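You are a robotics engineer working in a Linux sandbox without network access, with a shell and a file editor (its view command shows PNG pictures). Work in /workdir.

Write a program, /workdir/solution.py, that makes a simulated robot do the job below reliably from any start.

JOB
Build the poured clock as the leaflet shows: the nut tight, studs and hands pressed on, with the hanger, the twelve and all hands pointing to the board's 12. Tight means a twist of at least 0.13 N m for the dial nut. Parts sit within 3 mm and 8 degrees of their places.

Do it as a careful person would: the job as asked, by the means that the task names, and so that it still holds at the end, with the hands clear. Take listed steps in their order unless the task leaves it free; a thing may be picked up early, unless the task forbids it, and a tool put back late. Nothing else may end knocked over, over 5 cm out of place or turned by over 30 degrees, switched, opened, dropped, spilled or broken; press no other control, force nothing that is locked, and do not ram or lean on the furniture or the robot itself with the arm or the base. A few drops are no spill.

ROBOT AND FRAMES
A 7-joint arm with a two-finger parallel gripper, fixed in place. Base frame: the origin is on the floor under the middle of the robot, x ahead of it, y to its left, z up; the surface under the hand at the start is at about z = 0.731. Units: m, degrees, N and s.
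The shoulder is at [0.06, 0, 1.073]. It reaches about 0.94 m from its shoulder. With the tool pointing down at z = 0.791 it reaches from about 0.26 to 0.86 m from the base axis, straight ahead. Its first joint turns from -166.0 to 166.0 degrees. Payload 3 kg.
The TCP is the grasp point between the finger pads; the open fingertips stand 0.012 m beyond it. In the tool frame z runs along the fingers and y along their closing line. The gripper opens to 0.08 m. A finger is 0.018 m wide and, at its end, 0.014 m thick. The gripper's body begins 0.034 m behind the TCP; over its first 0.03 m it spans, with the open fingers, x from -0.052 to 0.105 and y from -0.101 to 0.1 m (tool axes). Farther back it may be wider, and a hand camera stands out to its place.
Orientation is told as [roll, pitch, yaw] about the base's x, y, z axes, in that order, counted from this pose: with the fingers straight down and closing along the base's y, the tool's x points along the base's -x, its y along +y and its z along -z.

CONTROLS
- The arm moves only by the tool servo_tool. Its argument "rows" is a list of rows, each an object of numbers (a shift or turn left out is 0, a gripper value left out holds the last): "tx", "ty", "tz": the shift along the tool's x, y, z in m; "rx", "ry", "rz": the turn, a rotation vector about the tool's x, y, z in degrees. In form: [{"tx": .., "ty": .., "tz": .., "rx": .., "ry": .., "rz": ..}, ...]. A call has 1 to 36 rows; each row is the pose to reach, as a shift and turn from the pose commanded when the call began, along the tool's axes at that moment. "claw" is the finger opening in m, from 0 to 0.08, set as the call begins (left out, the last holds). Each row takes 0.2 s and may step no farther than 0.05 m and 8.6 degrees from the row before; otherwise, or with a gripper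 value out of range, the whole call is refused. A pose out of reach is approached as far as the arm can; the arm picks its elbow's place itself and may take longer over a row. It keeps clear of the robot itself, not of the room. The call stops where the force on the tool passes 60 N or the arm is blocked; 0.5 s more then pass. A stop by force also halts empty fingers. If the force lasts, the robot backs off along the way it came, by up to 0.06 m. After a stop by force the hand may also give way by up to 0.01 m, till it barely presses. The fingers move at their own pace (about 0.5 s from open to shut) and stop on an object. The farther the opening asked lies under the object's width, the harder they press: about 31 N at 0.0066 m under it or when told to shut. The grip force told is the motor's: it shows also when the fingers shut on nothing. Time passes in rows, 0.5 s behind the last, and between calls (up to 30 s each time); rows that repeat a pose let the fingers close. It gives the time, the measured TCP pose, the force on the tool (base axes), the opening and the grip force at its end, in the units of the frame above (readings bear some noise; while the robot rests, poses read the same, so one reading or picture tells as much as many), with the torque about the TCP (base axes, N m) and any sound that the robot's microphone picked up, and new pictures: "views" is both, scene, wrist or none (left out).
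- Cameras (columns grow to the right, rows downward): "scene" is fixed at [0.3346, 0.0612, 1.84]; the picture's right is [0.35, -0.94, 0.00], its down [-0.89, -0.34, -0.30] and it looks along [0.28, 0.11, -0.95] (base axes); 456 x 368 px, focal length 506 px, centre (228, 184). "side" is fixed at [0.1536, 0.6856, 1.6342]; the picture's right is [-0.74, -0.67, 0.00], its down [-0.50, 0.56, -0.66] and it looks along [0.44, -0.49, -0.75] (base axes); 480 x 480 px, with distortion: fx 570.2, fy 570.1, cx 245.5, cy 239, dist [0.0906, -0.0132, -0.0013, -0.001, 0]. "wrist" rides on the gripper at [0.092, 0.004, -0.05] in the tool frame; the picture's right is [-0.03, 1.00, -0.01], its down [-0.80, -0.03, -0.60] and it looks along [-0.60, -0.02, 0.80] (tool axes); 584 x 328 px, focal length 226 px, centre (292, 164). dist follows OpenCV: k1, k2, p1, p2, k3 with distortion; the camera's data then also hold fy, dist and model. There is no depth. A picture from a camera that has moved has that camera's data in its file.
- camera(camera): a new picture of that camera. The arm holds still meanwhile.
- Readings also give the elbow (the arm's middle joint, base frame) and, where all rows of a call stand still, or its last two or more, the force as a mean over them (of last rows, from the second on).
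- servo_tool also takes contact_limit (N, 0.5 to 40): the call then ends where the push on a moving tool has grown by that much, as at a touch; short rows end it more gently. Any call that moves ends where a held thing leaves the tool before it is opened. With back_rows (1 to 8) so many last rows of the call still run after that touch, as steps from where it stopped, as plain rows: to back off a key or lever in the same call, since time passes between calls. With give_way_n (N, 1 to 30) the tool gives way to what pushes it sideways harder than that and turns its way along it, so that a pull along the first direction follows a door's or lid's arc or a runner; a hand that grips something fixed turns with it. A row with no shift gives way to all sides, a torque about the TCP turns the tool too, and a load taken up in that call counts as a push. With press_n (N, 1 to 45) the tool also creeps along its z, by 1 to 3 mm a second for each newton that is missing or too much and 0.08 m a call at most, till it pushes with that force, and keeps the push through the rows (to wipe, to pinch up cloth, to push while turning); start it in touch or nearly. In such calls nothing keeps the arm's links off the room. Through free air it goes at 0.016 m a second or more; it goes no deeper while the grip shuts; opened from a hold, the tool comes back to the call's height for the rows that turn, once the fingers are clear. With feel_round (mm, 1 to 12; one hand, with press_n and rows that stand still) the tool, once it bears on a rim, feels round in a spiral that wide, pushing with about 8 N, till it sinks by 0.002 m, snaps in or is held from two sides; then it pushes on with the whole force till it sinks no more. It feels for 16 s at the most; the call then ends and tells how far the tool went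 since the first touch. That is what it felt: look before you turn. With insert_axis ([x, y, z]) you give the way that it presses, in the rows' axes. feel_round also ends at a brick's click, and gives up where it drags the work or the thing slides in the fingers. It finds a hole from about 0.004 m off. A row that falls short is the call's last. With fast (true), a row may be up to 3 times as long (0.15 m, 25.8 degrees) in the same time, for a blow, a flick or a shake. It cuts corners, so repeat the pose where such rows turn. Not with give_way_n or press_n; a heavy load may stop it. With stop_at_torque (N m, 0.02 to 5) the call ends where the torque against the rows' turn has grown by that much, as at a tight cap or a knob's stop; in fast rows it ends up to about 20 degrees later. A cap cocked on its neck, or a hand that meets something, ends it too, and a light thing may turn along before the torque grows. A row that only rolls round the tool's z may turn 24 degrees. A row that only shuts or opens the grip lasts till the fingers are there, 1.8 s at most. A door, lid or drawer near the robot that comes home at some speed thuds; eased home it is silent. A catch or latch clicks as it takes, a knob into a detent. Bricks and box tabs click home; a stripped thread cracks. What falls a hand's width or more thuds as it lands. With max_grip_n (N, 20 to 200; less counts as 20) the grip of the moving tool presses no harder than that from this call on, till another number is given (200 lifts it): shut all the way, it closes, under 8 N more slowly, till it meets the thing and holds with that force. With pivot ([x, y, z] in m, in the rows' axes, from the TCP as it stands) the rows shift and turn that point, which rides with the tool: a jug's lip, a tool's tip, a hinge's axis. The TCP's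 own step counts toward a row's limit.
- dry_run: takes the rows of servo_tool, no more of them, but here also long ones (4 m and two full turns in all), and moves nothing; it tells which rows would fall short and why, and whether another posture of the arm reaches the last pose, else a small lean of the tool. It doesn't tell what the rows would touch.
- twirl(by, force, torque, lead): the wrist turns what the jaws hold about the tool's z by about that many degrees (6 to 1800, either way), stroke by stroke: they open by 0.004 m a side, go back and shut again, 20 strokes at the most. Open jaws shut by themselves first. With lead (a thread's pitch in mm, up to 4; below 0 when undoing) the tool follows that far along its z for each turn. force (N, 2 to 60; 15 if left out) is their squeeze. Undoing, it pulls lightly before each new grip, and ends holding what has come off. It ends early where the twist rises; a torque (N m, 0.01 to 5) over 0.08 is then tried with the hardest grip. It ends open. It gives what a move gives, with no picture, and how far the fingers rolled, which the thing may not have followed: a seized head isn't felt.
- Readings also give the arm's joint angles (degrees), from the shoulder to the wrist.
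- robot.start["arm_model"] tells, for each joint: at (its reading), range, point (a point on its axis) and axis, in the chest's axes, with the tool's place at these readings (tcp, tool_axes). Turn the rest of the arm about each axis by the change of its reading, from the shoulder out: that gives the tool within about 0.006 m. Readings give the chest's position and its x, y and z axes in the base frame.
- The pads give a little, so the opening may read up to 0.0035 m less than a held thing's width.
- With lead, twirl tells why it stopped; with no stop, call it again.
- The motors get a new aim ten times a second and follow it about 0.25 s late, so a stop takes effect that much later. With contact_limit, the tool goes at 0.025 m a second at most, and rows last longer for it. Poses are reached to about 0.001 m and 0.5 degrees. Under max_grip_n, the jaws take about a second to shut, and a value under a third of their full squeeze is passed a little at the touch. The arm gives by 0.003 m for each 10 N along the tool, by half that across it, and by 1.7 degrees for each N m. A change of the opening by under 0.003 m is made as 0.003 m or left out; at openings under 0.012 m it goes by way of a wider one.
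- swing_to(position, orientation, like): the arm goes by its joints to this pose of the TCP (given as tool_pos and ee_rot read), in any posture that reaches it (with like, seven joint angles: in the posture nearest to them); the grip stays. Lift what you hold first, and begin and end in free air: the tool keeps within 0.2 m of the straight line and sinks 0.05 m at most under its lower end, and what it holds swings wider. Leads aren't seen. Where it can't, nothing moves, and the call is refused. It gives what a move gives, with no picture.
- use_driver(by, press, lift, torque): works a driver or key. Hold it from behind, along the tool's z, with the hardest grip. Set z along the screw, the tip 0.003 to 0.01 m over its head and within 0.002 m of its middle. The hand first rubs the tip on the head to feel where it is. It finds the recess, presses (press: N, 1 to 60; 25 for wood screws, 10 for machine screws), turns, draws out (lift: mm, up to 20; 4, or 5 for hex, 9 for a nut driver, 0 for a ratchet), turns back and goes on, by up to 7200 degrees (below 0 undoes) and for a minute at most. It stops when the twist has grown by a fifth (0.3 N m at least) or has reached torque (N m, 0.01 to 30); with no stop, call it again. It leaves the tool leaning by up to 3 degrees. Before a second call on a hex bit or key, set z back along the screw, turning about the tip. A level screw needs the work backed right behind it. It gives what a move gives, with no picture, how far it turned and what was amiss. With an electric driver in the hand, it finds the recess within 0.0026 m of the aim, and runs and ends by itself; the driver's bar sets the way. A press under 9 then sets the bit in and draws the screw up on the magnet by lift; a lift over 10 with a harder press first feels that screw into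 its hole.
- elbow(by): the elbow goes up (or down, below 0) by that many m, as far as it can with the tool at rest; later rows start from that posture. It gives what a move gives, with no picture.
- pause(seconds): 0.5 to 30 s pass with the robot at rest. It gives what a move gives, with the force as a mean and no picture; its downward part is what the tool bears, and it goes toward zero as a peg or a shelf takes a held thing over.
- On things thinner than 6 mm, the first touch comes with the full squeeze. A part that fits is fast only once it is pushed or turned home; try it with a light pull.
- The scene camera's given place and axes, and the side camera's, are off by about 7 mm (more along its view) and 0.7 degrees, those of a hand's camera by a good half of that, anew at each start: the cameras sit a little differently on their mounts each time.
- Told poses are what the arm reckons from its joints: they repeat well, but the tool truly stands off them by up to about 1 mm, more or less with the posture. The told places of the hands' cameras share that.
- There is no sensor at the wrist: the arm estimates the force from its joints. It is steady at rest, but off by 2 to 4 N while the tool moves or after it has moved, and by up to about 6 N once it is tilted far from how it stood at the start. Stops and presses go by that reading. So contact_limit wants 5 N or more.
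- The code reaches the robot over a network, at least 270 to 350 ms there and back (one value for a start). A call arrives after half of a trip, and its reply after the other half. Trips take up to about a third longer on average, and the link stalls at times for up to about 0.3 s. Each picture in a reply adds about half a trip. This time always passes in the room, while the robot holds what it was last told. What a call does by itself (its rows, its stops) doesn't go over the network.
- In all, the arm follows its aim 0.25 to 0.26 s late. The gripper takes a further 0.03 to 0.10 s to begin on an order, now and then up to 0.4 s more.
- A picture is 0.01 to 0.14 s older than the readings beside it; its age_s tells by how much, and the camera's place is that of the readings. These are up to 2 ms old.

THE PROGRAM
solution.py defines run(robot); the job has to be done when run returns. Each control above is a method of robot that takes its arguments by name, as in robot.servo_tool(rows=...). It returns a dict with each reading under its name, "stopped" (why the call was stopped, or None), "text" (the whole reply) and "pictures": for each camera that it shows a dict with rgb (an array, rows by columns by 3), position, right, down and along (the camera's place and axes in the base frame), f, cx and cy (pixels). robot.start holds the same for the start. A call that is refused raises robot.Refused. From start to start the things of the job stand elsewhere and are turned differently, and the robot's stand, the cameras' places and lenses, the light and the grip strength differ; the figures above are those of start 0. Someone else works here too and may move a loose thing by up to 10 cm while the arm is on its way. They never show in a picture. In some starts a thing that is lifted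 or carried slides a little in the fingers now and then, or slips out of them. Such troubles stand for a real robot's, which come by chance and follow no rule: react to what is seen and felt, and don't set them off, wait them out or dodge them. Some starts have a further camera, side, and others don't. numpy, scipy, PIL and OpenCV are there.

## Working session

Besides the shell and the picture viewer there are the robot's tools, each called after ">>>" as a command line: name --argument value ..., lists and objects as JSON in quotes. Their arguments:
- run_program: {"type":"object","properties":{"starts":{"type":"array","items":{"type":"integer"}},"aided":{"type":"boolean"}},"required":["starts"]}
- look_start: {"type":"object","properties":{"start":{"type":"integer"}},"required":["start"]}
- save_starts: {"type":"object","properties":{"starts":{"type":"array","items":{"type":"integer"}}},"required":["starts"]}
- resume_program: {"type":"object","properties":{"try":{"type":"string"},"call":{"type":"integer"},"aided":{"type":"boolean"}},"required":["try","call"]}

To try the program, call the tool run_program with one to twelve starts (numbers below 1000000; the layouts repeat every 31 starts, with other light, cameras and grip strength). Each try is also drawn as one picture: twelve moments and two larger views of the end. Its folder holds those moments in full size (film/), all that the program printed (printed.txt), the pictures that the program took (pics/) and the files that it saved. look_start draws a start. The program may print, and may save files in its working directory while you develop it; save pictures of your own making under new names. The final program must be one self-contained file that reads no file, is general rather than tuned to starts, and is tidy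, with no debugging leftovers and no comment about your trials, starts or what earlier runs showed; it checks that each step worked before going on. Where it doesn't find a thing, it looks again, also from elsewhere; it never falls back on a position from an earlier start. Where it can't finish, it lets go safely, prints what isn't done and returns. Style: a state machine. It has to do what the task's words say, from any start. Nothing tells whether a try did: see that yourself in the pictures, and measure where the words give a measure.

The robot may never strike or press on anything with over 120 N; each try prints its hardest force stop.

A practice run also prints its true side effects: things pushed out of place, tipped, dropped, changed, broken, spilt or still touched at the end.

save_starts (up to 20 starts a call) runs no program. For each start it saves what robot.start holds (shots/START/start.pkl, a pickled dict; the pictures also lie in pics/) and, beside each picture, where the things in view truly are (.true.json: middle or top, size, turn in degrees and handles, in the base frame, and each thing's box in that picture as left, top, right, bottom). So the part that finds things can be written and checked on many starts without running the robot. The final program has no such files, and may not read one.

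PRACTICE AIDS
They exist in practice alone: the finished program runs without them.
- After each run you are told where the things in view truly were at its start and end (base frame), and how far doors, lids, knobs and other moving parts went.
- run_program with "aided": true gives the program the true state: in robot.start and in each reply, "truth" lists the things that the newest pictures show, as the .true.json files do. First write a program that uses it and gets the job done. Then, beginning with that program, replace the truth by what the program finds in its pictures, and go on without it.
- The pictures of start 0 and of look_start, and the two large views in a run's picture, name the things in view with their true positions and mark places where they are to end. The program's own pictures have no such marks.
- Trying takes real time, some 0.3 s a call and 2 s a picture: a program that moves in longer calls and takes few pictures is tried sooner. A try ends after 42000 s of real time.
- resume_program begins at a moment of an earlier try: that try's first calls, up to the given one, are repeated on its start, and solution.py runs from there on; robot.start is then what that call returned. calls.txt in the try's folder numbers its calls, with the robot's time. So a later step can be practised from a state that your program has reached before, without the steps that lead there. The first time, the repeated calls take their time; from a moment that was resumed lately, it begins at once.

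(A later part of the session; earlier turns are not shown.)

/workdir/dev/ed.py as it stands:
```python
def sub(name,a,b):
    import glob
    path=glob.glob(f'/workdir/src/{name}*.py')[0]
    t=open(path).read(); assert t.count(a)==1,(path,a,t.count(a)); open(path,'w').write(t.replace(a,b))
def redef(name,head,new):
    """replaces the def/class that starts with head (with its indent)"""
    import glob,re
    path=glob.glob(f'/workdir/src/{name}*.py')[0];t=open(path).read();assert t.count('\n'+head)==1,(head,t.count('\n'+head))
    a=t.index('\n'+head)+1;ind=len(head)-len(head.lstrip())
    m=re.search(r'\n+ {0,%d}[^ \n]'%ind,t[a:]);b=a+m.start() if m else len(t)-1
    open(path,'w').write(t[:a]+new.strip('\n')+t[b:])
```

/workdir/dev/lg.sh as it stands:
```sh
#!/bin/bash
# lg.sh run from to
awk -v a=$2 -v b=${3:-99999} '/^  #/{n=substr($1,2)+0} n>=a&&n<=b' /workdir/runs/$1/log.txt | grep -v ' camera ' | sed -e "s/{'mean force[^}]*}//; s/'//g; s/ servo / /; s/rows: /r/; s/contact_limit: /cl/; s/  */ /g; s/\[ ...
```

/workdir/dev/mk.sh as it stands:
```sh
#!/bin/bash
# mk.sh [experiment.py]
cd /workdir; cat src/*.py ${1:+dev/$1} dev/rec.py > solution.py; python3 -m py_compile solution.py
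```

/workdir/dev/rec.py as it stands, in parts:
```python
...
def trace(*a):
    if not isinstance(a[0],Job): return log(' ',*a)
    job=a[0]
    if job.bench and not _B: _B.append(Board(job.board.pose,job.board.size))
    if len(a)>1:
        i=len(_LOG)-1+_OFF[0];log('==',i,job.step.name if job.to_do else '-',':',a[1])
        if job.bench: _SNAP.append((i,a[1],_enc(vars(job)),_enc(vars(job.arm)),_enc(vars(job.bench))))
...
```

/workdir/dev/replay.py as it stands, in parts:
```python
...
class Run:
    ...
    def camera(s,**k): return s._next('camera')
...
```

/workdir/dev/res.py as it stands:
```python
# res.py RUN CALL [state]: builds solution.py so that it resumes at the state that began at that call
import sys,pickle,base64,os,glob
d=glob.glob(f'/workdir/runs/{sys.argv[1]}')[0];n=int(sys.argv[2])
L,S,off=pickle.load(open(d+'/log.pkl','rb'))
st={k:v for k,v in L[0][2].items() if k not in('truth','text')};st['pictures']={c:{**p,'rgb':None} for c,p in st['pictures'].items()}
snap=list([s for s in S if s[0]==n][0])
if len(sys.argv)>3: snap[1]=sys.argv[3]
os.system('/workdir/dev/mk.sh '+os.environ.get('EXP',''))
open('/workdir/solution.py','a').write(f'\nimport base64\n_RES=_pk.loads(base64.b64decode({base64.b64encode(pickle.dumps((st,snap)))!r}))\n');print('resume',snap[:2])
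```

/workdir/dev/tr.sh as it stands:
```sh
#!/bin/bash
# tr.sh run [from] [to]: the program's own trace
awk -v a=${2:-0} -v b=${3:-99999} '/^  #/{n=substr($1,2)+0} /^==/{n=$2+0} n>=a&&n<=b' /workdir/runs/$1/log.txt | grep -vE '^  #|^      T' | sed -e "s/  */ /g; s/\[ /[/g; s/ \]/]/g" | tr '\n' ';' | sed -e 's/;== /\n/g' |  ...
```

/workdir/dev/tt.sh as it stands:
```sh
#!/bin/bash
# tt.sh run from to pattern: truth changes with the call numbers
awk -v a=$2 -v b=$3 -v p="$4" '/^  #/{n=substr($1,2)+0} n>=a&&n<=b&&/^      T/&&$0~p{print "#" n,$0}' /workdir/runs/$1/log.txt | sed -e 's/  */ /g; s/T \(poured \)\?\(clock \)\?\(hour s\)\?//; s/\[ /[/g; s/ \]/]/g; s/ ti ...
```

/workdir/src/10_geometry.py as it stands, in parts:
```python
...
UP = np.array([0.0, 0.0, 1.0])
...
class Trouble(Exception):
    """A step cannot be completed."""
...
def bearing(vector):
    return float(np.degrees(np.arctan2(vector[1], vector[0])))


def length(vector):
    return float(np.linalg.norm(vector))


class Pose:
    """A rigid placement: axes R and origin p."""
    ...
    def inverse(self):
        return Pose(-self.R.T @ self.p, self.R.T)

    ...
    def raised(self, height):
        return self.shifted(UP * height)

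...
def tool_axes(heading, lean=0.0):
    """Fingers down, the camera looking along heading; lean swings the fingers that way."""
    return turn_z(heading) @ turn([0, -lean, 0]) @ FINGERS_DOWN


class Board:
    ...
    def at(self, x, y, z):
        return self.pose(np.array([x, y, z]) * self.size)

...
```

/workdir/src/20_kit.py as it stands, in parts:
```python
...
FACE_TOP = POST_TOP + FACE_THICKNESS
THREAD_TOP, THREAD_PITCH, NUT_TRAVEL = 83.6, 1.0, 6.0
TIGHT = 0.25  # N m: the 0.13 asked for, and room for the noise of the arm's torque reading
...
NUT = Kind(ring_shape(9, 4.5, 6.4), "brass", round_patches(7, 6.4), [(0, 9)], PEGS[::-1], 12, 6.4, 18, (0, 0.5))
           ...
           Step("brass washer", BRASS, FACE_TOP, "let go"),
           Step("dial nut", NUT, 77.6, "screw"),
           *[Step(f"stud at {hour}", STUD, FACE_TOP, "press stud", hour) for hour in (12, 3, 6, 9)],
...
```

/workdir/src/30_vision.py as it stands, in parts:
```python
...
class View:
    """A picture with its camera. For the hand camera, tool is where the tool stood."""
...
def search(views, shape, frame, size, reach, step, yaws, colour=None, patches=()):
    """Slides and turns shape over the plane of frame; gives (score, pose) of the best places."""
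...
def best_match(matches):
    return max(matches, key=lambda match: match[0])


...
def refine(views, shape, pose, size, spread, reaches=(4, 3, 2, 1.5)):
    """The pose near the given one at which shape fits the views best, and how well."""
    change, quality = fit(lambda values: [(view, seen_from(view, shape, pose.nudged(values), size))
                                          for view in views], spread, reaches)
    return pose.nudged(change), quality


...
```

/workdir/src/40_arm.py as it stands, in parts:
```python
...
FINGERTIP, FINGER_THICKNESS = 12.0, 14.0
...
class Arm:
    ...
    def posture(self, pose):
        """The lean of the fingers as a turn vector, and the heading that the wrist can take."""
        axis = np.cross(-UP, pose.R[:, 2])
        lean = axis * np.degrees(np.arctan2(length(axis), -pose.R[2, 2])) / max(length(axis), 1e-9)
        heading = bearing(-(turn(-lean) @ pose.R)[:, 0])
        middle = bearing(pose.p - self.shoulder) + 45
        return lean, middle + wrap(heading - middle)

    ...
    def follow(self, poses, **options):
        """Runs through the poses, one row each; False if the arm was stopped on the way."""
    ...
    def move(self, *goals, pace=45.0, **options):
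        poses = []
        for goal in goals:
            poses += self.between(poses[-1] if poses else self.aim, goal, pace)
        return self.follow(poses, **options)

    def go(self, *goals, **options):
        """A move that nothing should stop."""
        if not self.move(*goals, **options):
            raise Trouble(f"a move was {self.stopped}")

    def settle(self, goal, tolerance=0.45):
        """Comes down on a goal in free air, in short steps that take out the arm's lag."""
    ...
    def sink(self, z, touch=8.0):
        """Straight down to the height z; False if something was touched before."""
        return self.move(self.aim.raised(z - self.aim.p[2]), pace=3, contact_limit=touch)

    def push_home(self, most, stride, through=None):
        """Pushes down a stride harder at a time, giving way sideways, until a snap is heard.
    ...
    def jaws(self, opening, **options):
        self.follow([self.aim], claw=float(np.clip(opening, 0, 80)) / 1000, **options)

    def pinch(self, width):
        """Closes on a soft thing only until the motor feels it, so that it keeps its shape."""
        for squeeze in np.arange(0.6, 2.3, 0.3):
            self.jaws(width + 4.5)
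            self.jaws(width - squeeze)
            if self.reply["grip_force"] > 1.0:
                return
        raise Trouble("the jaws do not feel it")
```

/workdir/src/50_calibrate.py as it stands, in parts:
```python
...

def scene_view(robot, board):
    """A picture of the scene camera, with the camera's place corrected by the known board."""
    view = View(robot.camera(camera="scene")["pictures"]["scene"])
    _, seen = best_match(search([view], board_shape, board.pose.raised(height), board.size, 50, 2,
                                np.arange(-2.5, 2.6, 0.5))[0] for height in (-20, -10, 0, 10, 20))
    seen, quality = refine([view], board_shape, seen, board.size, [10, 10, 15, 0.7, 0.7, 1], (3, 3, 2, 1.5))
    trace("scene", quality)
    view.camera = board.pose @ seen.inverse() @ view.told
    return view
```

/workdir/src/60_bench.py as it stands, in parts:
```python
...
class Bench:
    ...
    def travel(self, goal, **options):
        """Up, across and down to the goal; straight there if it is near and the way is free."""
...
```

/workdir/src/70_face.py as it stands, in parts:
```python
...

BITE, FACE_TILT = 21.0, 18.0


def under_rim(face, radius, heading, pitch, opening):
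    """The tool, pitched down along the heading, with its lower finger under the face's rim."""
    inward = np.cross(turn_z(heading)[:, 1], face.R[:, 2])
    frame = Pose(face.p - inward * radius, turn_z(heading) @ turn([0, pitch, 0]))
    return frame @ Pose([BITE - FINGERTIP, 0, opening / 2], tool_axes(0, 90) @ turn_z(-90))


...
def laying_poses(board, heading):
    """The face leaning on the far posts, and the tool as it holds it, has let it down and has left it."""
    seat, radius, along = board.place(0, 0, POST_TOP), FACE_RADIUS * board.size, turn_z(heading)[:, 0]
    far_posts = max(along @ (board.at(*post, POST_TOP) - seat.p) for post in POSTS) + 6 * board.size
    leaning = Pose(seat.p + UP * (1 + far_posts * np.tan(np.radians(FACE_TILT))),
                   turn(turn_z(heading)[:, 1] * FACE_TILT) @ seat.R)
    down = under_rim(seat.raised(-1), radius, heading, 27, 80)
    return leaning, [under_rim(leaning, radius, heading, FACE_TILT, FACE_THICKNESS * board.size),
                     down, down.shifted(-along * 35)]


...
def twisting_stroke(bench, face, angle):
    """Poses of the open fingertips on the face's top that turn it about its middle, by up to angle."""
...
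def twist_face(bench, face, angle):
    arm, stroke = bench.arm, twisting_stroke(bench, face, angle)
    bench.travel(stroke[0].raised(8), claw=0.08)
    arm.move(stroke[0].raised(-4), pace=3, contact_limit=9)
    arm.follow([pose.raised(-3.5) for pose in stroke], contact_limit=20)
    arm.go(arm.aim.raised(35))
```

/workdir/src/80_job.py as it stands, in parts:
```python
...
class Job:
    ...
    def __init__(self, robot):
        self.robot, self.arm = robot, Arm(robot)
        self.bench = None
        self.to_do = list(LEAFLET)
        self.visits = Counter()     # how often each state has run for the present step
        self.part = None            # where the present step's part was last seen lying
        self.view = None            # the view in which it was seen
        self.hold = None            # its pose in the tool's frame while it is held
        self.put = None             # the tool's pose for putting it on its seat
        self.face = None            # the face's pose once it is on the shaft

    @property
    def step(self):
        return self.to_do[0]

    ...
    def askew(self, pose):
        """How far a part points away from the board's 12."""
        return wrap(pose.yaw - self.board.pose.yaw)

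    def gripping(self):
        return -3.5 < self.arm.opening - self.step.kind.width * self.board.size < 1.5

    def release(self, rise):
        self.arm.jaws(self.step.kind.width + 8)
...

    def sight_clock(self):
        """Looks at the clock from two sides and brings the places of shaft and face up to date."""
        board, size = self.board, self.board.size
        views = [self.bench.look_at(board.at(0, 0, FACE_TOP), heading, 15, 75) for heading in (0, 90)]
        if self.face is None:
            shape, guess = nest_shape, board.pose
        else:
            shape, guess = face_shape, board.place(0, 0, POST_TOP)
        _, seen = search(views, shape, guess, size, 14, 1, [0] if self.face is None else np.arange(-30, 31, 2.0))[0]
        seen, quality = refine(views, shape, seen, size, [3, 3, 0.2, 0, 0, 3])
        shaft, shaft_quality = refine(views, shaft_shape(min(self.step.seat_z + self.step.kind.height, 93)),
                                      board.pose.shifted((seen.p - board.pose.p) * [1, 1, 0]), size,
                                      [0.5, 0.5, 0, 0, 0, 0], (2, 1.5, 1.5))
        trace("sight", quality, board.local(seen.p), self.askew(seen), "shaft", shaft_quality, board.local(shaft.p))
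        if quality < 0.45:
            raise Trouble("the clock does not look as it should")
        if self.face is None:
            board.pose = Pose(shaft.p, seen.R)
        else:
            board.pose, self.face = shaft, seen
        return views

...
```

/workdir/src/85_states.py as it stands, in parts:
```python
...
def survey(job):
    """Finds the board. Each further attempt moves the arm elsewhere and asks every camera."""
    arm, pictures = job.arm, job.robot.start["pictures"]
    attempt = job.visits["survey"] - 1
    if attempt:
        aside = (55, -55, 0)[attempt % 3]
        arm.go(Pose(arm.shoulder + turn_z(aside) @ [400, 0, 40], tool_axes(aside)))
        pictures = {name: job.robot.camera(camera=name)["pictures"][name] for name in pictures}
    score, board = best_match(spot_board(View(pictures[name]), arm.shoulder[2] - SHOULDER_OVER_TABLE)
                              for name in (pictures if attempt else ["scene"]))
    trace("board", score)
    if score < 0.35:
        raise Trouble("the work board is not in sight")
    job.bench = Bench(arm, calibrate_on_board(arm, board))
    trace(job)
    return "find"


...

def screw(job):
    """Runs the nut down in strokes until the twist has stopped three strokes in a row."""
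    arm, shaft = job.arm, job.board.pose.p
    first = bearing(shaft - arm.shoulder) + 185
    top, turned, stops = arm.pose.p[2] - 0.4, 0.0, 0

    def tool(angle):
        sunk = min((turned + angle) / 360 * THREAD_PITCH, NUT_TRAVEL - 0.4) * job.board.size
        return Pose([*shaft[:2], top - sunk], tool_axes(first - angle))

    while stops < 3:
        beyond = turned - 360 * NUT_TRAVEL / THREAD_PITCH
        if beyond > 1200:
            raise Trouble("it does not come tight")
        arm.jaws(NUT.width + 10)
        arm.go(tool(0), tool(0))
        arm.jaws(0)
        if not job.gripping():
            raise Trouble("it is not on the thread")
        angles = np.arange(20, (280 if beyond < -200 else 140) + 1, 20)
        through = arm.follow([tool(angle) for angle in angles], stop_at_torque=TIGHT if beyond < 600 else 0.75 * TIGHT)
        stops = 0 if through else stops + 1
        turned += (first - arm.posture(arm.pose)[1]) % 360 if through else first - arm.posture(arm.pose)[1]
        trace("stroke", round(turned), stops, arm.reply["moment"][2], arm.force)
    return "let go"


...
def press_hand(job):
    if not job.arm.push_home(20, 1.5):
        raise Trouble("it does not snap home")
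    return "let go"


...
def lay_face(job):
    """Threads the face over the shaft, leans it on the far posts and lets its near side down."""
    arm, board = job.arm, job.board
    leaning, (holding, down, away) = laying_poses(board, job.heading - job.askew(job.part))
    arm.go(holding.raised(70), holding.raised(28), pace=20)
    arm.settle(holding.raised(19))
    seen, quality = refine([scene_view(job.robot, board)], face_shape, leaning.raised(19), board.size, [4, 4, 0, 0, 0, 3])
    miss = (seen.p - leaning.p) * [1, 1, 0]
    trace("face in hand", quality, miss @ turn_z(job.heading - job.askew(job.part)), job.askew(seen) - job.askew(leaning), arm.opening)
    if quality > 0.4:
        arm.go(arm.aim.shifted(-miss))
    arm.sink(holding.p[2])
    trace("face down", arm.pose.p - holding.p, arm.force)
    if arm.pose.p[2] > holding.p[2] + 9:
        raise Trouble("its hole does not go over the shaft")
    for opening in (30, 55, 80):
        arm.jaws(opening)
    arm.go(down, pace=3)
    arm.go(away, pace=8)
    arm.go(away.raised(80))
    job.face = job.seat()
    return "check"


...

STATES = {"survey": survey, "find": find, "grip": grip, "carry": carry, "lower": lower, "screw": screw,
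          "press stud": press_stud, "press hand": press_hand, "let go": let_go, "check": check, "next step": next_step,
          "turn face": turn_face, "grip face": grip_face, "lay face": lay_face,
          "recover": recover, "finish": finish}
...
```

```bash
cd /workdir; grep -l twirl runs/*/solution.py; grep -h twirl runs/*/log.txt | cut -c1-420 | head -20; cd dev; ./lg.sh 024_start0 168 208 230 | grep -v ' T '
```

```text
runs/016_start3/solution.py
runs/017_start3/solution.py
  #150 272s twirl {'by': 720, 'force': 15, 'torque': 0.2, 'lead': 1.0} [-0.  -0.2 94.4] [-0.3 -0.1 -0.9] F [0.5, -0.2, -0.3] o 26.3 0.0  {'mean force': [0.31, -0.37, -0.41], 'fingers rolled': 720.0, 'strokes': 6}
  #152 321s twirl {'by': 720, 'force': 15, 'torque': 0.2, 'lead': 1.0} [ 0.6 -0.1 93. ] [-0.4  0.5 -2.5] F [0.1, -0.3, 0.9] o 26.3 0.0  {'mean force': [0.23, -0.39, 0.7], 'fingers rolled': 720.0, 'strokes': 6}
  #154 371s twirl {'by': 720, 'force': 15, 'torque': 0.2, 'lead': 1.0} [ 0.5  0.  91.8] [-0.9  0.1 -3.8] F [0.8, -0.1, 0.9] o 26.3 0.2  {'mean force': [0.76, -0.17, 0.92], 'fingers rolled': 720.0, 'strokes': 6}
  #10 414s twirl {'by': 360, 'force': 25, 'torque': 0.2, 'lead': 1.0} [ 0.5  0.  90.9] [-0.1  0.5  0.1] F [1.1, 0.0, 0.1] o 26.3 0.0  {'mean force': [1.15, -0.02, 0.11], 'fingers rolled': 360.0, 'strokes': 4}
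 #168 338s {r14, stop_at_torque: 0.25} [0.5 0.4 91.2] [-0.1 -0.1 -105.8] F [1.4, 0.1, -0.2] o 16.0 31.2 
 stroke 1960 0 -0.03 [1.4 0.1 -0.2]
 #169 339s {r1, claw: 0.028} [0.5 0.4 91.2] [-0.1 -0.1 -105.7] F [1.8, 0.4, -0.2] o 28.2 0.0 
 #170 344s {r21} [0.8 0.3 91.1] [-0.1 0.2 38. ] F [1.3, 0.3, 0.1] o 28.2 0.0 
 #171 350s {r21} [0.5 0.3 91. ] [0.2 0.2 -185.6] F [0.1, 0.1, -0.6] o 28.2 0.0 
 #172 351s {r1, claw: 0.0} [0.5 0.2 90.9] [0.2 0.2 -185.6] F [0.0, 0.0, -0.8] o 16.0 30.9 
 #173 354s {r14, stop_at_torque: 0.25} [-0.1 0. 91. ] [0. 0. 78.3] F [0.7, -0.5, -0.4] o 16.0 30.5 stopped in row 6: the torque grew by the amount asked; the commanded pose is now the measured one {stopped in row 6: the torque gre
 stroke 2056 1 0.01 [0.7 -0.5 -0.4]
 #174 355s {r1, claw: 0.028} [-0.1 0. 91.1] [0. -0.1 78.3] F [1.1, -0.3, -0.9] o 28.2 0.1 
 #175 359s {r15} [0.1 -0.1 90.9] [-0.3 0. -185.4] F [1.9, 0.7, -0.9] o 28.2 0.1 
 #176 360s {r1, claw: 0.0} [0.2 0.1 91. ] [-0.3 0. -185.5] F [2.3, -0.1, -0.8] o 16.0 31.4 
 #177 363s {r7, stop_at_torque: 0.25} [-0.4 -0.1 91.1] [0. -0.2 34.5] F [1.9, -0.2, 0.4] o 15.6 30.6 
 stroke 2196 0 -0.03 [1.9 -0.2 0.4]
 #178 364s {r1, claw: 0.028} [-0.1 0. 90.6] [0. -0.2 34.5] F [1.3, 0.0, -0.4] o 27.9 0.1 
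 #179 369s {r21} [-0.2 0.1 90.6] [-0.2 -0.1 -185.4] F [2.5, 0.9, -0.3] o 27.9 0.1 
 #180 370s {r1} [-0.3 -0. 90.6] [-0.2 -0.1 -185.6] F [2.6, 1.2, -0.6] o 27.9 0.2 
 #181 372s {r1, claw: 0.0} [-0.1 0. 91.1] [-0.1 -0.1 -185.6] F [2.4, 1.3, 1.5] o 15.6 30.9 
 #182 375s {r7, stop_at_torque: 0.25} [-0.3 -0. 91.1] [0. -0.3 34.7] F [2.1, -0.6, -1.6] o 15.3 30.8 
 stroke 2335 0 -0.03 [2.1 -0.6 -1.6]
 #183 376s {r1, claw: 0.028} [-0.3 -0. 91.1] [0. -0.3 34.7] F [3.2, -0.7, -1.4] o 28.6 0.1 
 #184 381s {r21} [0.1 0.2 90.6] [-0.1 -0.1 -185.4] F [1.0, -0.2, -1.0] o 28.6 0.1 
 #185 382s {r1} [0.1 0.1 90.6] [-0.1 -0.1 -185.7] F [0.8, 0.0, -0.9] o 28.6 0.1 
 #186 384s {r1, claw: 0.0} [0.2 0.1 91.1] [-0.1 -0.1 -185.6] F [0.5, 0.6, 1.2] o 15.3 31.3 
 #187 385s {r7, stop_at_torque: 0.25} [0.1 -0.1 91.1] [0. 0. 135.2] F [2.2, 1.1, 1.2] o 15.6 31.0 stopped in row 3: the torque grew by the amount asked; the commanded pose is now the measured one {stopped in row 3: the torque grew
 stroke 2375 1 -0.08 [2.2 1.1 1.2]
 #188 387s {r1, claw: 0.028} [0.1 0. 91.1] [0. 0. 135.2] F [2.2, -0.1, 1.3] o 28.6 0.1 
 #189 389s {r7} [0. 0.4 90.4] [-0.2 -0.1 -185.6] F [2.2, 0.5, -0.3] o 28.6 0.1 
 #190 390s {r1, claw: 0.0} [0.1 0.4 91. ] [-0.2 -0.1 -185.7] F [2.7, -0.3, 0.0] o 15.6 31.0 
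 #191 392s {r7, stop_at_torque: 0.25} [-0.2 0.2 91.1] [-0.2 -0.1 -196.2] F [1.9, -0.5, 0.3] o 15.6 31.2 stopped in row 2: the torque grew by the amount asked; the commanded pose is now the measured one {stopped in row 2: the torqu
 stroke 2385 2 -0.1 [1.9 -0.5 0.3]
 #192 393s {r1, claw: 0.028} [-0.2 0.2 91. ] [-0.2 -0.1 -196.2] F [1.0, 0.7, -0.6] o 27.5 0.0 
 #193 394s {r3} [0.7 -0.3 90.2] [-0.2 -0.1 -185.7] F [0.7, 1.0, -1.2] o 27.5 0.0 
 #194 396s {r1, claw: 0.0} [0.9 0.1 90.7] [-0.1 -0.1 -185.8] F [0.7, 0.6, -1.4] o 15.6 31.3 
 #195 399s {r7, stop_at_torque: 0.25} [0.6 0.4 91.1] [-0.2 -0.1 34.2] F [0.4, 0.1, 0.2] o 15.6 30.8 
 stroke 2525 0 0.21 [0.4 0.1 0.2]
 #196 400s {r1, claw: 0.028} [0.5 0.2 90.6] [-0.2 -0.1 34.2] F [1.1, -0.2, -0.3] o 27.5 0.0 
 #197 405s {r21} [0.5 0.4 91. ] [0. 0.1 -185.7] F [0.6, 1.1, 0.1] o 27.5 0.0 
 #198 406s {r1} [0.5 0.2 91. ] [0. 0.1 -185.9] F [1.1, 1.4, 0.4] o 27.5 0.0 
 #199 408s {r1, claw: 0.0} [0.4 0.1 91. ] [0. 0.1 -185.9] F [0.6, 0.7, 0.2] o 15.3 31.3 
 #200 410s {r7, stop_at_torque: 0.25} [0.6 -0.4 91.1] [0. 0.1 128.2] F [1.9, 0.4, -0.1] o 15.6 30.6 stopped in row 3: the torque grew by the amount asked; the commanded pose is now the measured one {stopped in row 3: the torque gr
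 stroke 2571 1 -0.05 [1.9 0.4 -0.1]
 #201 412s {r1, claw: 0.028} [0.5 -0.4 91.1] [0. 0.1 128.3] F [1.5, -0.1, -0.2] o 28.6 0.0 
 #202 414s {r8} [-0.2 0.9 91.1] [0. 0.2 -185.7] F [1.6, 0.7, 0.4] o 28.6 0.0 
 #203 415s {r1, claw: 0.0} [-0.5 0.7 91. ] [0. 0.1 -185.8] F [1.5, -1.5, 0.2] o 15.6 30.9 
 #204 417s {r7, stop_at_torque: 0.25} [-0.3 0.5 91.1] [-0.1 0.1 -195.9] F [0.2, 1.0, -1.7] o 15.6 30.8 stopped in row 2: the torque grew by the amount asked; the commanded pose is now the measured one {stopped in row 2: the torque
 stroke 2582 2 -0.03 [0.2 1. -1.7]
 #205 418s {r1, claw: 0.028} [-0.3 0.6 91. ] [-0.1 0.1 -195.9] F [0.3, 0.6, -1.7] o 27.9 0.0 
 #206 419s {r3} [-0.3 0. 91.3] [-0.1 0.1 -185.8] F [1.6, 0.7, -0.2] o 27.9 0.1 
 #207 421s {r1, claw: 0.0} [-0.3 0.4 91.2] [0. 0.1 -185.8] F [1.0, 1.5, 0.1] o 15.6 31.0 
 #208 422s {r7, stop_at_torque: 0.25} [-0. 0.3 91.3] [0. 0.1 -194.1] F [0.9, 2.2, 0.7] o 15.6 30.9 stopped in row 2: the torque grew by the amount asked; the commanded pose is now the measured one {stopped in row 2: the torque gre
 stroke 2590 3 -0.01 [0.9 2.2 0.7]
== 208 dial nut : let go
```

```bash
cd /workdir/dev; cat > x2.py <<'E'
def exp(job):
    arm,bench=job.arm,job.bench
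    for depth in (3.5,8,14):
        job.sight_clock()
        angle=-job.askew(job.face)
        if abs(angle)<1.5: break
        stroke=twisting_stroke(bench,job.face,angle)
        bench.travel(stroke[0].raised(30),claw=0.08)
        arm.go(stroke[0].raised(8))
        arm.move(stroke[0].raised(-4),pace=3,contact_limit=9)
        arm.go(stroke[0].raised(-depth),pace=3)
        arm.follow([p.raised(-depth) for p in stroke])
        trace('twisted',depth,arm.force,arm.reply['moment'])
        arm.go(arm.aim.raised(45),pace=8)
    job.sight_clock()
STATES['exp']=exp
E
EXP=x2.py python3 res.py 024_start0 210 exp
```

```text
resume [210, 'exp']
```

>>> resume_program --try "024_start0" --call 210 --aided true

```text
start 0: the program ran to its end; ended at 496 s after 35 calls; force stops 0; side effects: none; picture: runs/026_start0/film.png
truly, at the start (base frame, m): clock hanger middle [0.712, 0.405, 0.764], turned -60.0 degrees; rubber washer middle [0.623, 0.353, 0.763], turned -60.0 degrees; poured clock face middle [0.87, 0.022, 0.801], turned -56.0 degrees; brass washer middle [0.593, 0.401, 0.762], turned -64.0 degrees; dial nut middle [0.56, 0.317, 0.761], turned 118.0 degrees; hour stud middle [0.691, 0.019, 0.76], turned -50.0 degrees; hour stud middle [0.713, -0.019, 0.76], turned -127.0 degrees; hour stud middle [0.735, -0.058, 0.76], turned 94.0 degrees; hour stud middle [0.758, -0.096, 0.76], turned 160.0 degrees; hour hand middle [0.493, 0.41, 0.762], turned 126.0 degrees; minute hand middle [0.614, 0.482, 0.762], turned -59.0 degrees; second hand middle [0.524, 0.504, 0.764], turned -60.0 degrees
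truly, at the end (base frame, m): clock hanger middle [0.731, 0.24, 0.802], turned -61.0 degrees; rubber washer middle [0.715, 0.231, 0.811], turned -83.0 degrees; poured clock face middle [0.715, 0.231, 0.815], turned -68.0 degrees; brass washer middle [0.715, 0.231, 0.819], turned -76.0 degrees; dial nut middle [0.715, 0.231, 0.823], turned -132.0 degrees; hour stud middle [0.691, 0.019, 0.76], turned -50.0 degrees; hour stud middle [0.713, -0.019, 0.76], turned -127.0 degrees; hour stud middle [0.735, -0.058, 0.76], turned 94.0 degrees; hour stud middle [0.758, -0.096, 0.76], turned 160.0 degrees; hour hand middle [0.493, 0.41, 0.762], turned 126.0 degrees; minute hand middle [0.614, 0.482, 0.762], turned -59.0 degrees; second hand middle [0.524, 0.504, 0.764], turned -60.0 degrees; clock movement middle [0.715, 0.231, 0.819], turned -59.0 degrees; clock work board middle [0.699, 0.222, 0.772], turned -60.0 degrees; clock leaflet middle [0.924, 0.352, 0.864], turned -60.0 degrees
```

```bash
cd /workdir/dev; ./tr.sh 026_start0 0 999 2500; ./tt.sh 026_start0 130 999 'face|hanger|nut|brass|movement'
```

```text
== 210 dial nut : exp; sight 0.95 [-0.3 0.2 70.3] -8.7 shaft 0.86 [0. 0.1 0.]; twisted 3.5 [-0.5 0.3 7.6] [-0.14, 0.01, -0.1]; sight 0.96 [-0.3 0.1 70.2] -8.65 shaft 0.86 [-0. 0.1 0.]; twisted 8 [2. 1.1 12.6] [-0.32, 0.22, -0.14]; sight 0.98 [-0.5 -0.2 70.2] -8.81 shaft 0.9 [-0.2 -0.2 0.]; twisted 14 [-2. -0.4 23.4] [-0.3, 0.1, -0.36]; sight 0.98 [-0.3 0.1 70.1] -8.66 shaft 0.82 [0.1 0.2 0.];

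#211 hanger [18.9 -0.1 59.1] yaw -1;#211 face [-0.5 0.1 72.8] yaw -9;#211 brass [-0.5 0.1 77.] yaw -16;#211 dial nut [0.5 -0.4 81.3] yaw -72;#211 minute hand [40. 282.5 16.9] yaw 1;#211 movement [0.5 -0.4 77.] yaw 1;#220 hanger [19.4 0.8 59.1] yaw -1;#220 face [-0.5 0.1 72.8] yaw -8;#221 hanger [18.9 -0.1 59.1] yaw -1;#228 hanger [19.4 0.8 59.1] yaw -1;#228 face [-0.5 0.1 72.8] yaw -9;#230 face [-0.5 0.1 72.8] yaw -8;#231 hanger [18.9 -0.1 59.1] yaw -1;#231 face [-0.5 0.1 72.8] yaw -9;#231 dial nut [-0.5 0.1 81.3] yaw -72;#231 movement [-0.5 0.1 77.] yaw 1;#238 dial nut [0.5 -0.4 81.3] yaw -72;#238 movement [0.5 -0.4 77.] yaw 1;#239 hanger [19.8 -0.6 59.1] yaw -1;#240 hanger [20.3 0.3 59.1] yaw -1;#240 face [-0.5 0.1 72.8] yaw -8;#241 hanger [18.9 -0.1 59.1] yaw -1;#241 dial nut [-0.5 0.1 81.3] yaw -72;#241 movement [-0.5 0.1 77.] yaw 1;
```

```bash
cd /workdir/dev; cat > /tmp/e.py <<'E'
from ed import *
# scene camera
redef('50','def scene_view(','''
def true_camera(view, board):
    """The place of a fixed camera, corrected by where its view shows the known board."""
    _, seen = best_match(search([view], board_shape, board.pose.raised(height), board.size, 50, 2,
                                np.arange(-2.5, 2.6, 0.5))[0] for height in (-20, -10, 0, 10, 20))
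    seen, quality = refine([view], board_shape, seen, board.size, [10, 10, 15, 0.7, 0.7, 1], (3, 3, 2, 1.5))
    trace("scene", quality, seen.p - board.pose.p)
    return board.pose @ seen.inverse() @ view.told
''')
sub('85','''    trace(job)
''','''    job.scene_camera = true_camera(View(pictures["scene"]), job.board)
    trace(job)
''')
sub('85','''    seen, quality = refine([scene_view(job.robot, board)], face_shape, leaning.raised(19), board.size, [4, 4, 0, 0, 0, 3])
''','''    view = job.scene_view()
    _, seen = search([view], face_shape, leaning.raised(19), board.size, 14, 1, np.arange(-12, 13, 2.0))[0]
    seen, quality = refine([view], face_shape, seen, board.size, [4, 4, 0, 0, 0, 3], (2, 2, 1.5))
''')
sub('70','''def under_rim(face, radius, heading, pitch, opening):''','''def under_rim(face, radius, heading, pitch, opening, bite=BITE):''')
sub('70','Pose([BITE - FINGERTIP','Pose([bite - FINGERTIP')
sub('70','BITE, FACE_TILT = 21.0, 18.0','BITE, SHUT_BITE, FACE_TILT = 21.0, 25.0, 18.0  # the face slides deeper in as the jaws shut')
sub('70','FACE_THICKNESS * board.size),','FACE_THICKNESS * board.size, SHUT_BITE),')
sub('80','''        self.face = None            # the face's pose once it is on the shaft
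''','''        self.face = None            # the face's pose once it is on the shaft
        self.heading = None         # the direction in which the hand takes the face
        self.drag = 3.0             # how far tightening the nut turns the face along
        self.scene_camera = None
''')
sub('80','''    def sight_clock(self):''','''    def scene_view(self):
        view = View(self.robot.camera(camera="scene")["pictures"]["scene"])
        view.camera = self.scene_camera
        return view

    def sight_clock(self):''')
sub('20','THREAD_TOP, THREAD_PITCH, NUT_TRAVEL = 83.6, 1.0, 6.0','THREAD_TOP, THREAD_PITCH, FREE_TURNS = 83.6, 1.0, 5.3')
sub('20','77.6, "screw")','77.6, "run nut down")')
open('/workdir/src/75_nut.py','w').write('''

# ---------------------------------------------------------------- the nut

STROKE = 280.0
OVER_WASHER = 79.6  # the lowest that the fingertips go beside the nut


def turn_nut(bench, angle, tip_z=OVER_WASHER, **options):
    """Grips the nut afresh and turns it clockwise by the angle; False if the twist stopped the stroke."""
    arm, board = bench.arm, bench.board
    first = bearing(board.pose.p - arm.shoulder) + 45 + np.sign(angle) * STROKE / 2

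    def tool(turned):
        tip = board.at(0, 0, max(tip_z - max(turned, 0) / 360 * THREAD_PITCH, OVER_WASHER))
        return Pose(tip + UP * FINGERTIP, tool_axes(first - turned))

    arm.jaws(NUT.width + 10)
    if length(arm.aim.p - tool(0).p) > 6:
        bench.travel(tool(0).raised(35))
        arm.settle(tool(0).raised(8))
        arm.sink(tool(0).p[2])
    arm.go(tool(0), tool(0))
    arm.jaws(0)
    if not arm.holds(NUT.width * board.size):
        raise Trouble("it is not on the thread")
    return arm.follow([tool(turned) for turned in np.linspace(0, angle, int(abs(angle) / 20.1) + 2)[1:]], **options)
''')
sub('40','''    def pinch(self''','''    def holds(self, width):
        return -3.5 < self.opening - width < 1.5

    def pinch(self''')
sub('80','return -3.5 < self.arm.opening - self.step.kind.width * self.board.size < 1.5','return self.arm.holds(self.step.kind.width * self.board.size)')
redef('85','def screw(','''
def run_nut_down(job):
    """Spins the nut down the thread until it is just short of the washer."""
    for turned in np.arange(0, 360 * FREE_TURNS, STROKE):
        if not turn_nut(job.bench, min(STROKE, 360 * FREE_TURNS - turned), THREAD_TOP - turned / 360 * THREAD_PITCH):
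            raise Trouble(f"a stroke was {job.arm.stopped}")
    job.release(45)
    return "aim face"


def aim_face(job):
    """Sets the loose face as far ahead of the board's 12 as tightening will drag it back."""
    job.sight_clock()
    miss = job.drag - job.askew(job.face)
    if abs(miss) < 1.5 or job.visits["aim face"] % 4 == 0:
        return "tighten"
    twist_face(job.bench, job.face, miss)
    return "aim face"


def tighten(job):
    """Turns the nut until the twist has stopped three strokes in a row."""
    aimed, stops = job.askew(job.face), 0
    for stroke in range(12):
        stops = 0 if turn_nut(job.bench, STROKE, stop_at_torque=TIGHT if stroke < 7 else 0.8 * TIGHT) else stops + 1
        trace("stroke", stops, round(bearing(job.board.pose.p - job.arm.shoulder) + 185 - job.arm.posture(job.arm.pose)[1]))
        if stops == 3:
            break
    job.release(45)
    if stops < 3:
        raise Trouble("it does not come tight")
    job.sight_clock()
    job.drag = aimed - job.askew(job.face)
    return "check" if abs(job.askew(job.face)) < 4.5 else "slacken"


def slacken(job):
    """Frees the face again when tightening has left it askew."""
    if job.visits["slacken"] > 3:
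        raise Trouble("the face does not stay straight")
    for _ in range(2):
        turn_nut(job.bench, -STROKE)
    job.release(45)
    return "aim face"
''')
sub('85','"screw": screw,','\n          "run nut down": run_nut_down, "aim face": aim_face, "tighten": tighten, "slacken": slacken,')
sub('85','push_home(20, 1.5)','push_home(42, 1.5)')
sub('70','''    bench.travel(stroke[0].raised(8), claw=0.08)
''','''    bench.travel(stroke[0].raised(35), claw=0.08)
    arm.go(stroke[0].raised(8))
''')
E
PYTHONPATH=. python3 /tmp/e.py; ./mk.sh
```

```text
(no output)
```

>>> run_program --starts '[0,1,2,4,6,7]' --aided true

```text
start 0: the program ran to its end; ended at 631 s after 345 calls; force stops 0; side effects: none; picture: runs/027_start0/film.png
truly, at the start (base frame, m): clock hanger middle [0.712, 0.405, 0.764], turned -60.0 degrees; rubber washer middle [0.623, 0.353, 0.763], turned -60.0 degrees; poured clock face middle [0.87, 0.022, 0.801], turned -56.0 degrees; brass washer middle [0.593, 0.401, 0.762], turned -64.0 degrees; dial nut middle [0.56, 0.317, 0.761], turned 118.0 degrees; hour stud middle [0.691, 0.019, 0.76], turned -50.0 degrees; hour stud middle [0.713, -0.019, 0.76], turned -127.0 degrees; hour stud middle [0.735, -0.058, 0.76], turned 94.0 degrees; hour stud middle [0.758, -0.096, 0.76], turned 160.0 degrees; hour hand middle [0.493, 0.41, 0.762], turned 126.0 degrees; minute hand middle [0.614, 0.482, 0.762], turned -59.0 degrees; second hand middle [0.524, 0.504, 0.764], turned -60.0 degrees
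truly, at the end (base frame, m): clock hanger middle [0.731, 0.241, 0.802], turned -57.0 degrees; rubber washer middle [0.716, 0.231, 0.811], turned -71.0 degrees; poured clock face middle [0.716, 0.231, 0.815], turned -58.0 degrees; brass washer middle [0.716, 0.231, 0.819], turned -64.0 degrees; dial nut middle [0.715, 0.231, 0.823], turned -112.0 degrees; hour stud middle [0.773, 0.266, 0.821], turned -50.0 degrees; hour stud middle [0.752, 0.174, 0.821], turned -127.0 degrees; hour stud middle [0.659, 0.195, 0.821], turned 92.0 degrees; hour stud middle [0.758, -0.096, 0.76], turned 156.0 degrees; hour hand middle [0.493, 0.41, 0.762], turned 126.0 degrees; minute hand middle [0.614, 0.482, 0.762], turned -59.0 degrees; second hand middle [0.524, 0.504, 0.764], turned -60.0 degrees; clock movement middle [0.715, 0.231, 0.819], turned -60.0 degrees; clock work board middle [0.699, 0.222, 0.772], turned -60.0 degrees
hanger: done
rubber washer: done
face: done
brass washer: done
dial nut: done
stud at 12: done
stud at 3: done
stud at 6: done
stud at 9, grip: a move was stopped in row 3: the held thing left the tool; the commanded pose is now the measured one
Not done: stud at 9, hour hand, minute hand, second hand

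start 1: the program ran to its end; ended at 92 s after 52 calls; force stops 0; side effects: clock rubber is still touched; picture: runs/027_start1/film.png
truly, at the start (base frame, m): clock hanger middle [0.76, -0.047, 0.759], turned -60.0 degrees; rubber washer middle [0.655, -0.045, 0.757], turned -91.0 degrees; poured clock face middle [0.697, -0.453, 0.796], turned 92.0 degrees; brass washer middle [0.656, 0.012, 0.757], turned -89.0 degrees; dial nut middle [0.583, -0.044, 0.755], turned 104.0 degrees; hour stud middle [0.539, -0.37, 0.755], turned -24.0 degrees; hour stud middle [0.538, -0.415, 0.755], turned -160.0 degrees; hour stud middle [0.538, -0.46, 0.755], turned 129.0 degrees; hour stud middle [0.537, -0.505, 0.755], turned 180.0 degrees; hour hand middle [0.573, 0.075, 0.757], turned 107.0 degrees; minute hand middle [0.712, 0.069, 0.757], turned -91.0 degrees; second hand middle [0.648, 0.137, 0.758], turned -91.0 degrees
truly, at the end (base frame, m): clock hanger middle [0.692, -0.2, 0.797], turned -91.0 degrees; rubber washer middle [0.657, -0.048, 0.866], turned -89.0 degrees; poured clock face middle [0.697, -0.455, 0.796], turned 91.0 degrees; brass washer middle [0.657, 0.011, 0.757], turned -89.0 degrees; dial nut middle [0.584, -0.045, 0.755], turned 104.0 degrees; hour stud middle [0.54, -0.371, 0.755], turned -24.0 degrees; hour stud middle [0.539, -0.416, 0.755], turned -160.0 degrees; hour stud middle [0.538, -0.461, 0.755], turned 129.0 degrees; hour stud middle [0.537, -0.506, 0.755], turned 180.0 degrees; hour hand middle [0.575, 0.074, 0.757], turned 106.0 degrees; minute hand middle [0.714, 0.067, 0.757], turned -91.0 degrees; second hand middle [0.65, 0.136, 0.758], turned -91.0 degrees; clock movement middle [0.673,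 -0.2, 0.814], turned -91.0 degrees; clock work board middle [0.653, -0.2, 0.767], turned -91.0 degrees; clock leaflet middle [0.914, -0.188, 0.858], turned -91.0 degrees
hanger: done
rubber washer, grip: a move was stopped in row 1: the held thing left the tool; the commanded pose is now the measured one
Not done: rubber washer, face, brass washer, dial nut, stud at 12, stud at 3, stud at 6, stud at 9, hour hand, minute hand, second hand

start 2: the program ran to its end; ended at 819 s after 466 calls; force stops 0; side effects: none; picture: runs/027_start2/film.png
truly, at the start (base frame, m): clock hanger middle [0.765, -0.233, 0.773], turned -96.0 degrees; rubber washer middle [0.657, -0.222, 0.771], turned -96.0 degrees; poured clock face middle [0.665, -0.653, 0.811], turned -95.0 degrees; brass washer middle [0.663, -0.164, 0.771], turned -107.0 degrees; dial nut middle [0.584, -0.214, 0.769], turned 90.0 degrees; hour stud middle [0.511, -0.546, 0.769], turned -146.0 degrees; hour stud middle [0.507, -0.592, 0.769], turned 1.0 degrees; hour stud middle [0.502, -0.639, 0.769], turned -174.0 degrees; hour stud middle [0.498, -0.685, 0.769], turned 78.0 degrees; hour hand middle [0.583, -0.093, 0.771], turned 64.0 degrees; minute hand middle [0.725, -0.106, 0.771], turned -105.0 degrees; second hand middle [0.669, -0.046, 0.772], turned -97.0 degrees
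truly, at the end (base frame, m): clock hanger middle [0.678, -0.385, 0.812], turned -93.0 degrees; rubber washer middle [0.659, -0.384, 0.822], turned -80.0 degrees; poured clock face middle [0.659, -0.384, 0.826], turned -94.0 degrees; brass washer middle [0.659, -0.384, 0.83], turned -109.0 degrees; dial nut middle [0.659, -0.383, 0.834], turned 108.0 degrees; hour stud middle [0.729, -0.389, 0.832], turned -146.0 degrees; hour stud middle [0.655, -0.454, 0.832], turned 1.0 degrees; hour stud middle [0.589, -0.379, 0.832], turned -174.0 degrees; hour stud middle [0.664, -0.314, 0.832], turned -16.0 degrees; hour hand middle [0.673, -0.385, 0.842], turned -96.0 degrees; minute hand middle [0.687, -0.386, 0.849], turned -96.0 degrees; second hand middle [0.689, -0.387, 0.857], turned -96.0 degrees; clock movement middle [0.659, -0.383, 0.83], turned -95.0 degrees; clock work board middle [0.639, -0.381, 0.781], turned -95.0 degrees; clock leaflet middle [0.913, -0.421, 0.871], turned -96.0 degrees
hanger: done
rubber washer: done
face: done
brass washer: done
dial nut: done
stud at 12: done
stud at 3: done
stud at 6: done
stud at 9: done
hour hand: done
minute hand: done
second hand: done

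start 4: the program ran to its end; ended at 80 s after 50 calls; force stops 0; side effects: clock rubber is still touched; picture: runs/027_start4/film.png
truly, at the start (base frame, m): clock hanger middle [0.77, 0.266, 0.764], turned -59.0 degrees; rubber washer middle [0.679, 0.211, 0.762], turned -59.0 degrees; poured clock face middle [0.934, -0.127, 0.802], turned -95.0 degrees; brass washer middle [0.65, 0.261, 0.762], turned 119.0 degrees; dial nut middle [0.617, 0.171, 0.76], turned 134.0 degrees; hour stud middle [0.755, -0.131, 0.76], turned -140.0 degrees; hour stud middle [0.779, -0.17, 0.76], turned 14.0 degrees; hour stud middle [0.803, -0.21, 0.76], turned -75.0 degrees; hour stud middle [0.826, -0.249, 0.76], turned -150.0 degrees; hour hand middle [0.549, 0.27, 0.762], turned -55.0 degrees; minute hand middle [0.667, 0.34, 0.762], turned -59.0 degrees; second hand middle [0.574, 0.364, 0.764], turned -59.0 degrees
truly, at the end (base frame, m): clock hanger middle [0.792, 0.098, 0.803], turned -57.0 degrees; rubber washer middle [0.68, 0.21, 0.866], turned -59.0 degrees; poured clock face middle [0.934, -0.127, 0.802], turned -95.0 degrees; brass washer middle [0.65, 0.261, 0.762], turned 119.0 degrees; dial nut middle [0.617, 0.171, 0.76], turned 134.0 degrees; hour stud middle [0.755, -0.131, 0.76], turned -140.0 degrees; hour stud middle [0.779, -0.17, 0.76], turned 14.0 degrees; hour stud middle [0.803, -0.21, 0.76], turned -75.0 degrees; hour stud middle [0.826, -0.249, 0.76], turned -150.0 degrees; hour hand middle [0.549, 0.27, 0.762], turned -55.0 degrees; minute hand middle [0.667, 0.34, 0.762], turned -59.0 degrees; second hand middle [0.574, 0.364, 0.764], turned -59.0 degrees; clock movement middle [0.777, 0.087, 0.82], turned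 -59.0 degrees; clock work board middle [0.76, 0.077, 0.772], turned -59.0 degrees; clock leaflet middle [1.001, 0.207, 0.863], turned -59.0 degrees
hanger: done
rubber washer, grip: a move was stopped in row 1: the held thing left the tool; the commanded pose is now the measured one
Not done: rubber washer, face, brass washer, dial nut, stud at 12, stud at 3, stud at 6, stud at 9, hour hand, minute hand, second hand

start 6: the program ran to its end; ended at 804 s after 460 calls; force stops 0; side effects: none; picture: runs/027_start6/film.png
truly, at the start (base frame, m): clock hanger middle [0.712, 0.541, 0.761], turned -51.0 degrees; rubber washer middle [0.63, 0.473, 0.759], turned -51.0 degrees; poured clock face middle [0.929, 0.178, 0.799], turned -61.0 degrees; brass washer middle [0.593, 0.517, 0.759], turned -54.0 degrees; dial nut middle [0.573, 0.427, 0.757], turned -55.0 degrees; hour stud middle [0.754, 0.148, 0.757], turned 65.0 degrees; hour stud middle [0.783, 0.112, 0.757], turned -122.0 degrees; hour stud middle [0.812, 0.077, 0.757], turned -119.0 degrees; hour stud middle [0.841, 0.042, 0.757], turned -9.0 degrees; hour hand middle [0.491, 0.508, 0.759], turned 115.0 degrees; minute hand middle [0.599, 0.599, 0.759], turned -37.0 degrees; second hand middle [0.496, 0.615, 0.761], turned -32.0 degrees; clock movement middle [0.744, 0.366, 0.817], turned -51.0 degrees
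truly, at the end (base frame, m): clock hanger middle [0.758, 0.379, 0.8], turned -47.0 degrees; rubber washer middle [0.745, 0.366, 0.809], turned -54.0 degrees; poured clock face middle [0.745, 0.366, 0.813], turned -48.0 degrees; brass washer middle [0.744, 0.366, 0.817], turned -53.0 degrees; dial nut middle [0.744, 0.366, 0.821], turned -80.0 degrees; hour stud middle [0.795, 0.413, 0.819], turned -159.0 degrees; hour stud middle [0.791, 0.315, 0.819], turned -123.0 degrees; hour stud middle [0.694, 0.32, 0.819], turned -118.0 degrees; hour stud middle [0.698, 0.417, 0.819], turned -10.0 degrees; hour hand middle [0.755, 0.375, 0.829], turned -52.0 degrees; minute hand middle [0.767, 0.382, 0.836], turned -54.0 degrees; second hand middle [0.767, 0.384, 0.844], turned -51.0 degrees; clock movement middle [0.744, 0.366, 0.817], turned -51.0 degrees; clock work board middle [0.729, 0.354, 0.769], turned -51.0 degrees; clock leaflet middle [0.931, 0.52, 0.86], turned -50.0 degrees
hanger: done
rubber washer: done
face: done
brass washer: done
dial nut: done
stud at 12: done
stud at 3: done
stud at 6: done
stud at 9: done
hour hand: done
minute hand: done
second hand: done

start 7: the program ran to its end; ended at 1197 s after 646 calls; force stops 0; side effects: none; picture: runs/027_start7/film.png
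truly, at the start (base frame, m): clock hanger middle [0.75, 0.094, 0.766], turned -82.0 degrees; rubber washer middle [0.65, 0.079, 0.764], turned -82.0 degrees; poured clock face middle [0.752, -0.316, 0.802], turned 85.0 degrees; brass washer middle [0.642, 0.135, 0.764], turned -96.0 degrees; dial nut middle [0.582, 0.069, 0.762], turned 89.0 degrees; hour stud middle [0.589, -0.249, 0.762], turned 18.0 degrees; hour stud middle [0.595, -0.293, 0.762], turned 162.0 degrees; hour stud middle [0.601, -0.336, 0.762], turned -83.0 degrees; hour stud middle [0.607, -0.379, 0.762], turned 108.0 degrees; hour hand middle [0.559, 0.181, 0.764], turned -78.0 degrees; minute hand middle [0.688, 0.197, 0.764], turned -82.0 degrees; second hand middle [0.616, 0.253, 0.765], turned -82.0 degrees; clock movement middle [0.689, -0.066, 0.819], turned -82.0 degrees; clock work board middle [0.671, -0.068, 0.773], turned -82.0 degrees
truly, at the end (base frame, m): clock hanger middle [0.707, -0.062, 0.803], turned -82.0 degrees; rubber washer middle [0.689, -0.065, 0.812], turned -95.0 degrees; poured clock face middle [0.689, -0.065, 0.816], turned -82.0 degrees; brass washer middle [0.689, -0.065, 0.819], turned -93.0 degrees; dial nut middle [0.689, -0.065, 0.823], turned -48.0 degrees; hour stud middle [0.754, -0.056, 0.821], turned 19.0 degrees; hour stud middle [0.698, -0.13, 0.821], turned 160.0 degrees; hour stud middle [0.623, -0.074, 0.821], turned -83.0 degrees; hour stud middle [0.679, 0.0, 0.821], turned 108.0 degrees; hour hand middle [0.702, -0.063, 0.831], turned -82.0 degrees; minute hand middle [0.715, -0.062, 0.837], turned -82.0 degrees; second hand middle [0.717, -0.061, 0.845], turned -82.0 degrees; clock movement middle [0.689, -0.065, 0.82], turned -82.0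 degrees; clock work board middle [0.671, -0.068, 0.773], turned -82.0 degrees; clock leaflet middle [0.93, -0.023, 0.866], turned -82.0 degrees
hanger: done
rubber washer: done
face: done
brass washer: done
dial nut: done
stud at 12: done
stud at 3: done
stud at 6: done
stud at 9: done
hour hand: done
minute hand: done
second hand: done
```

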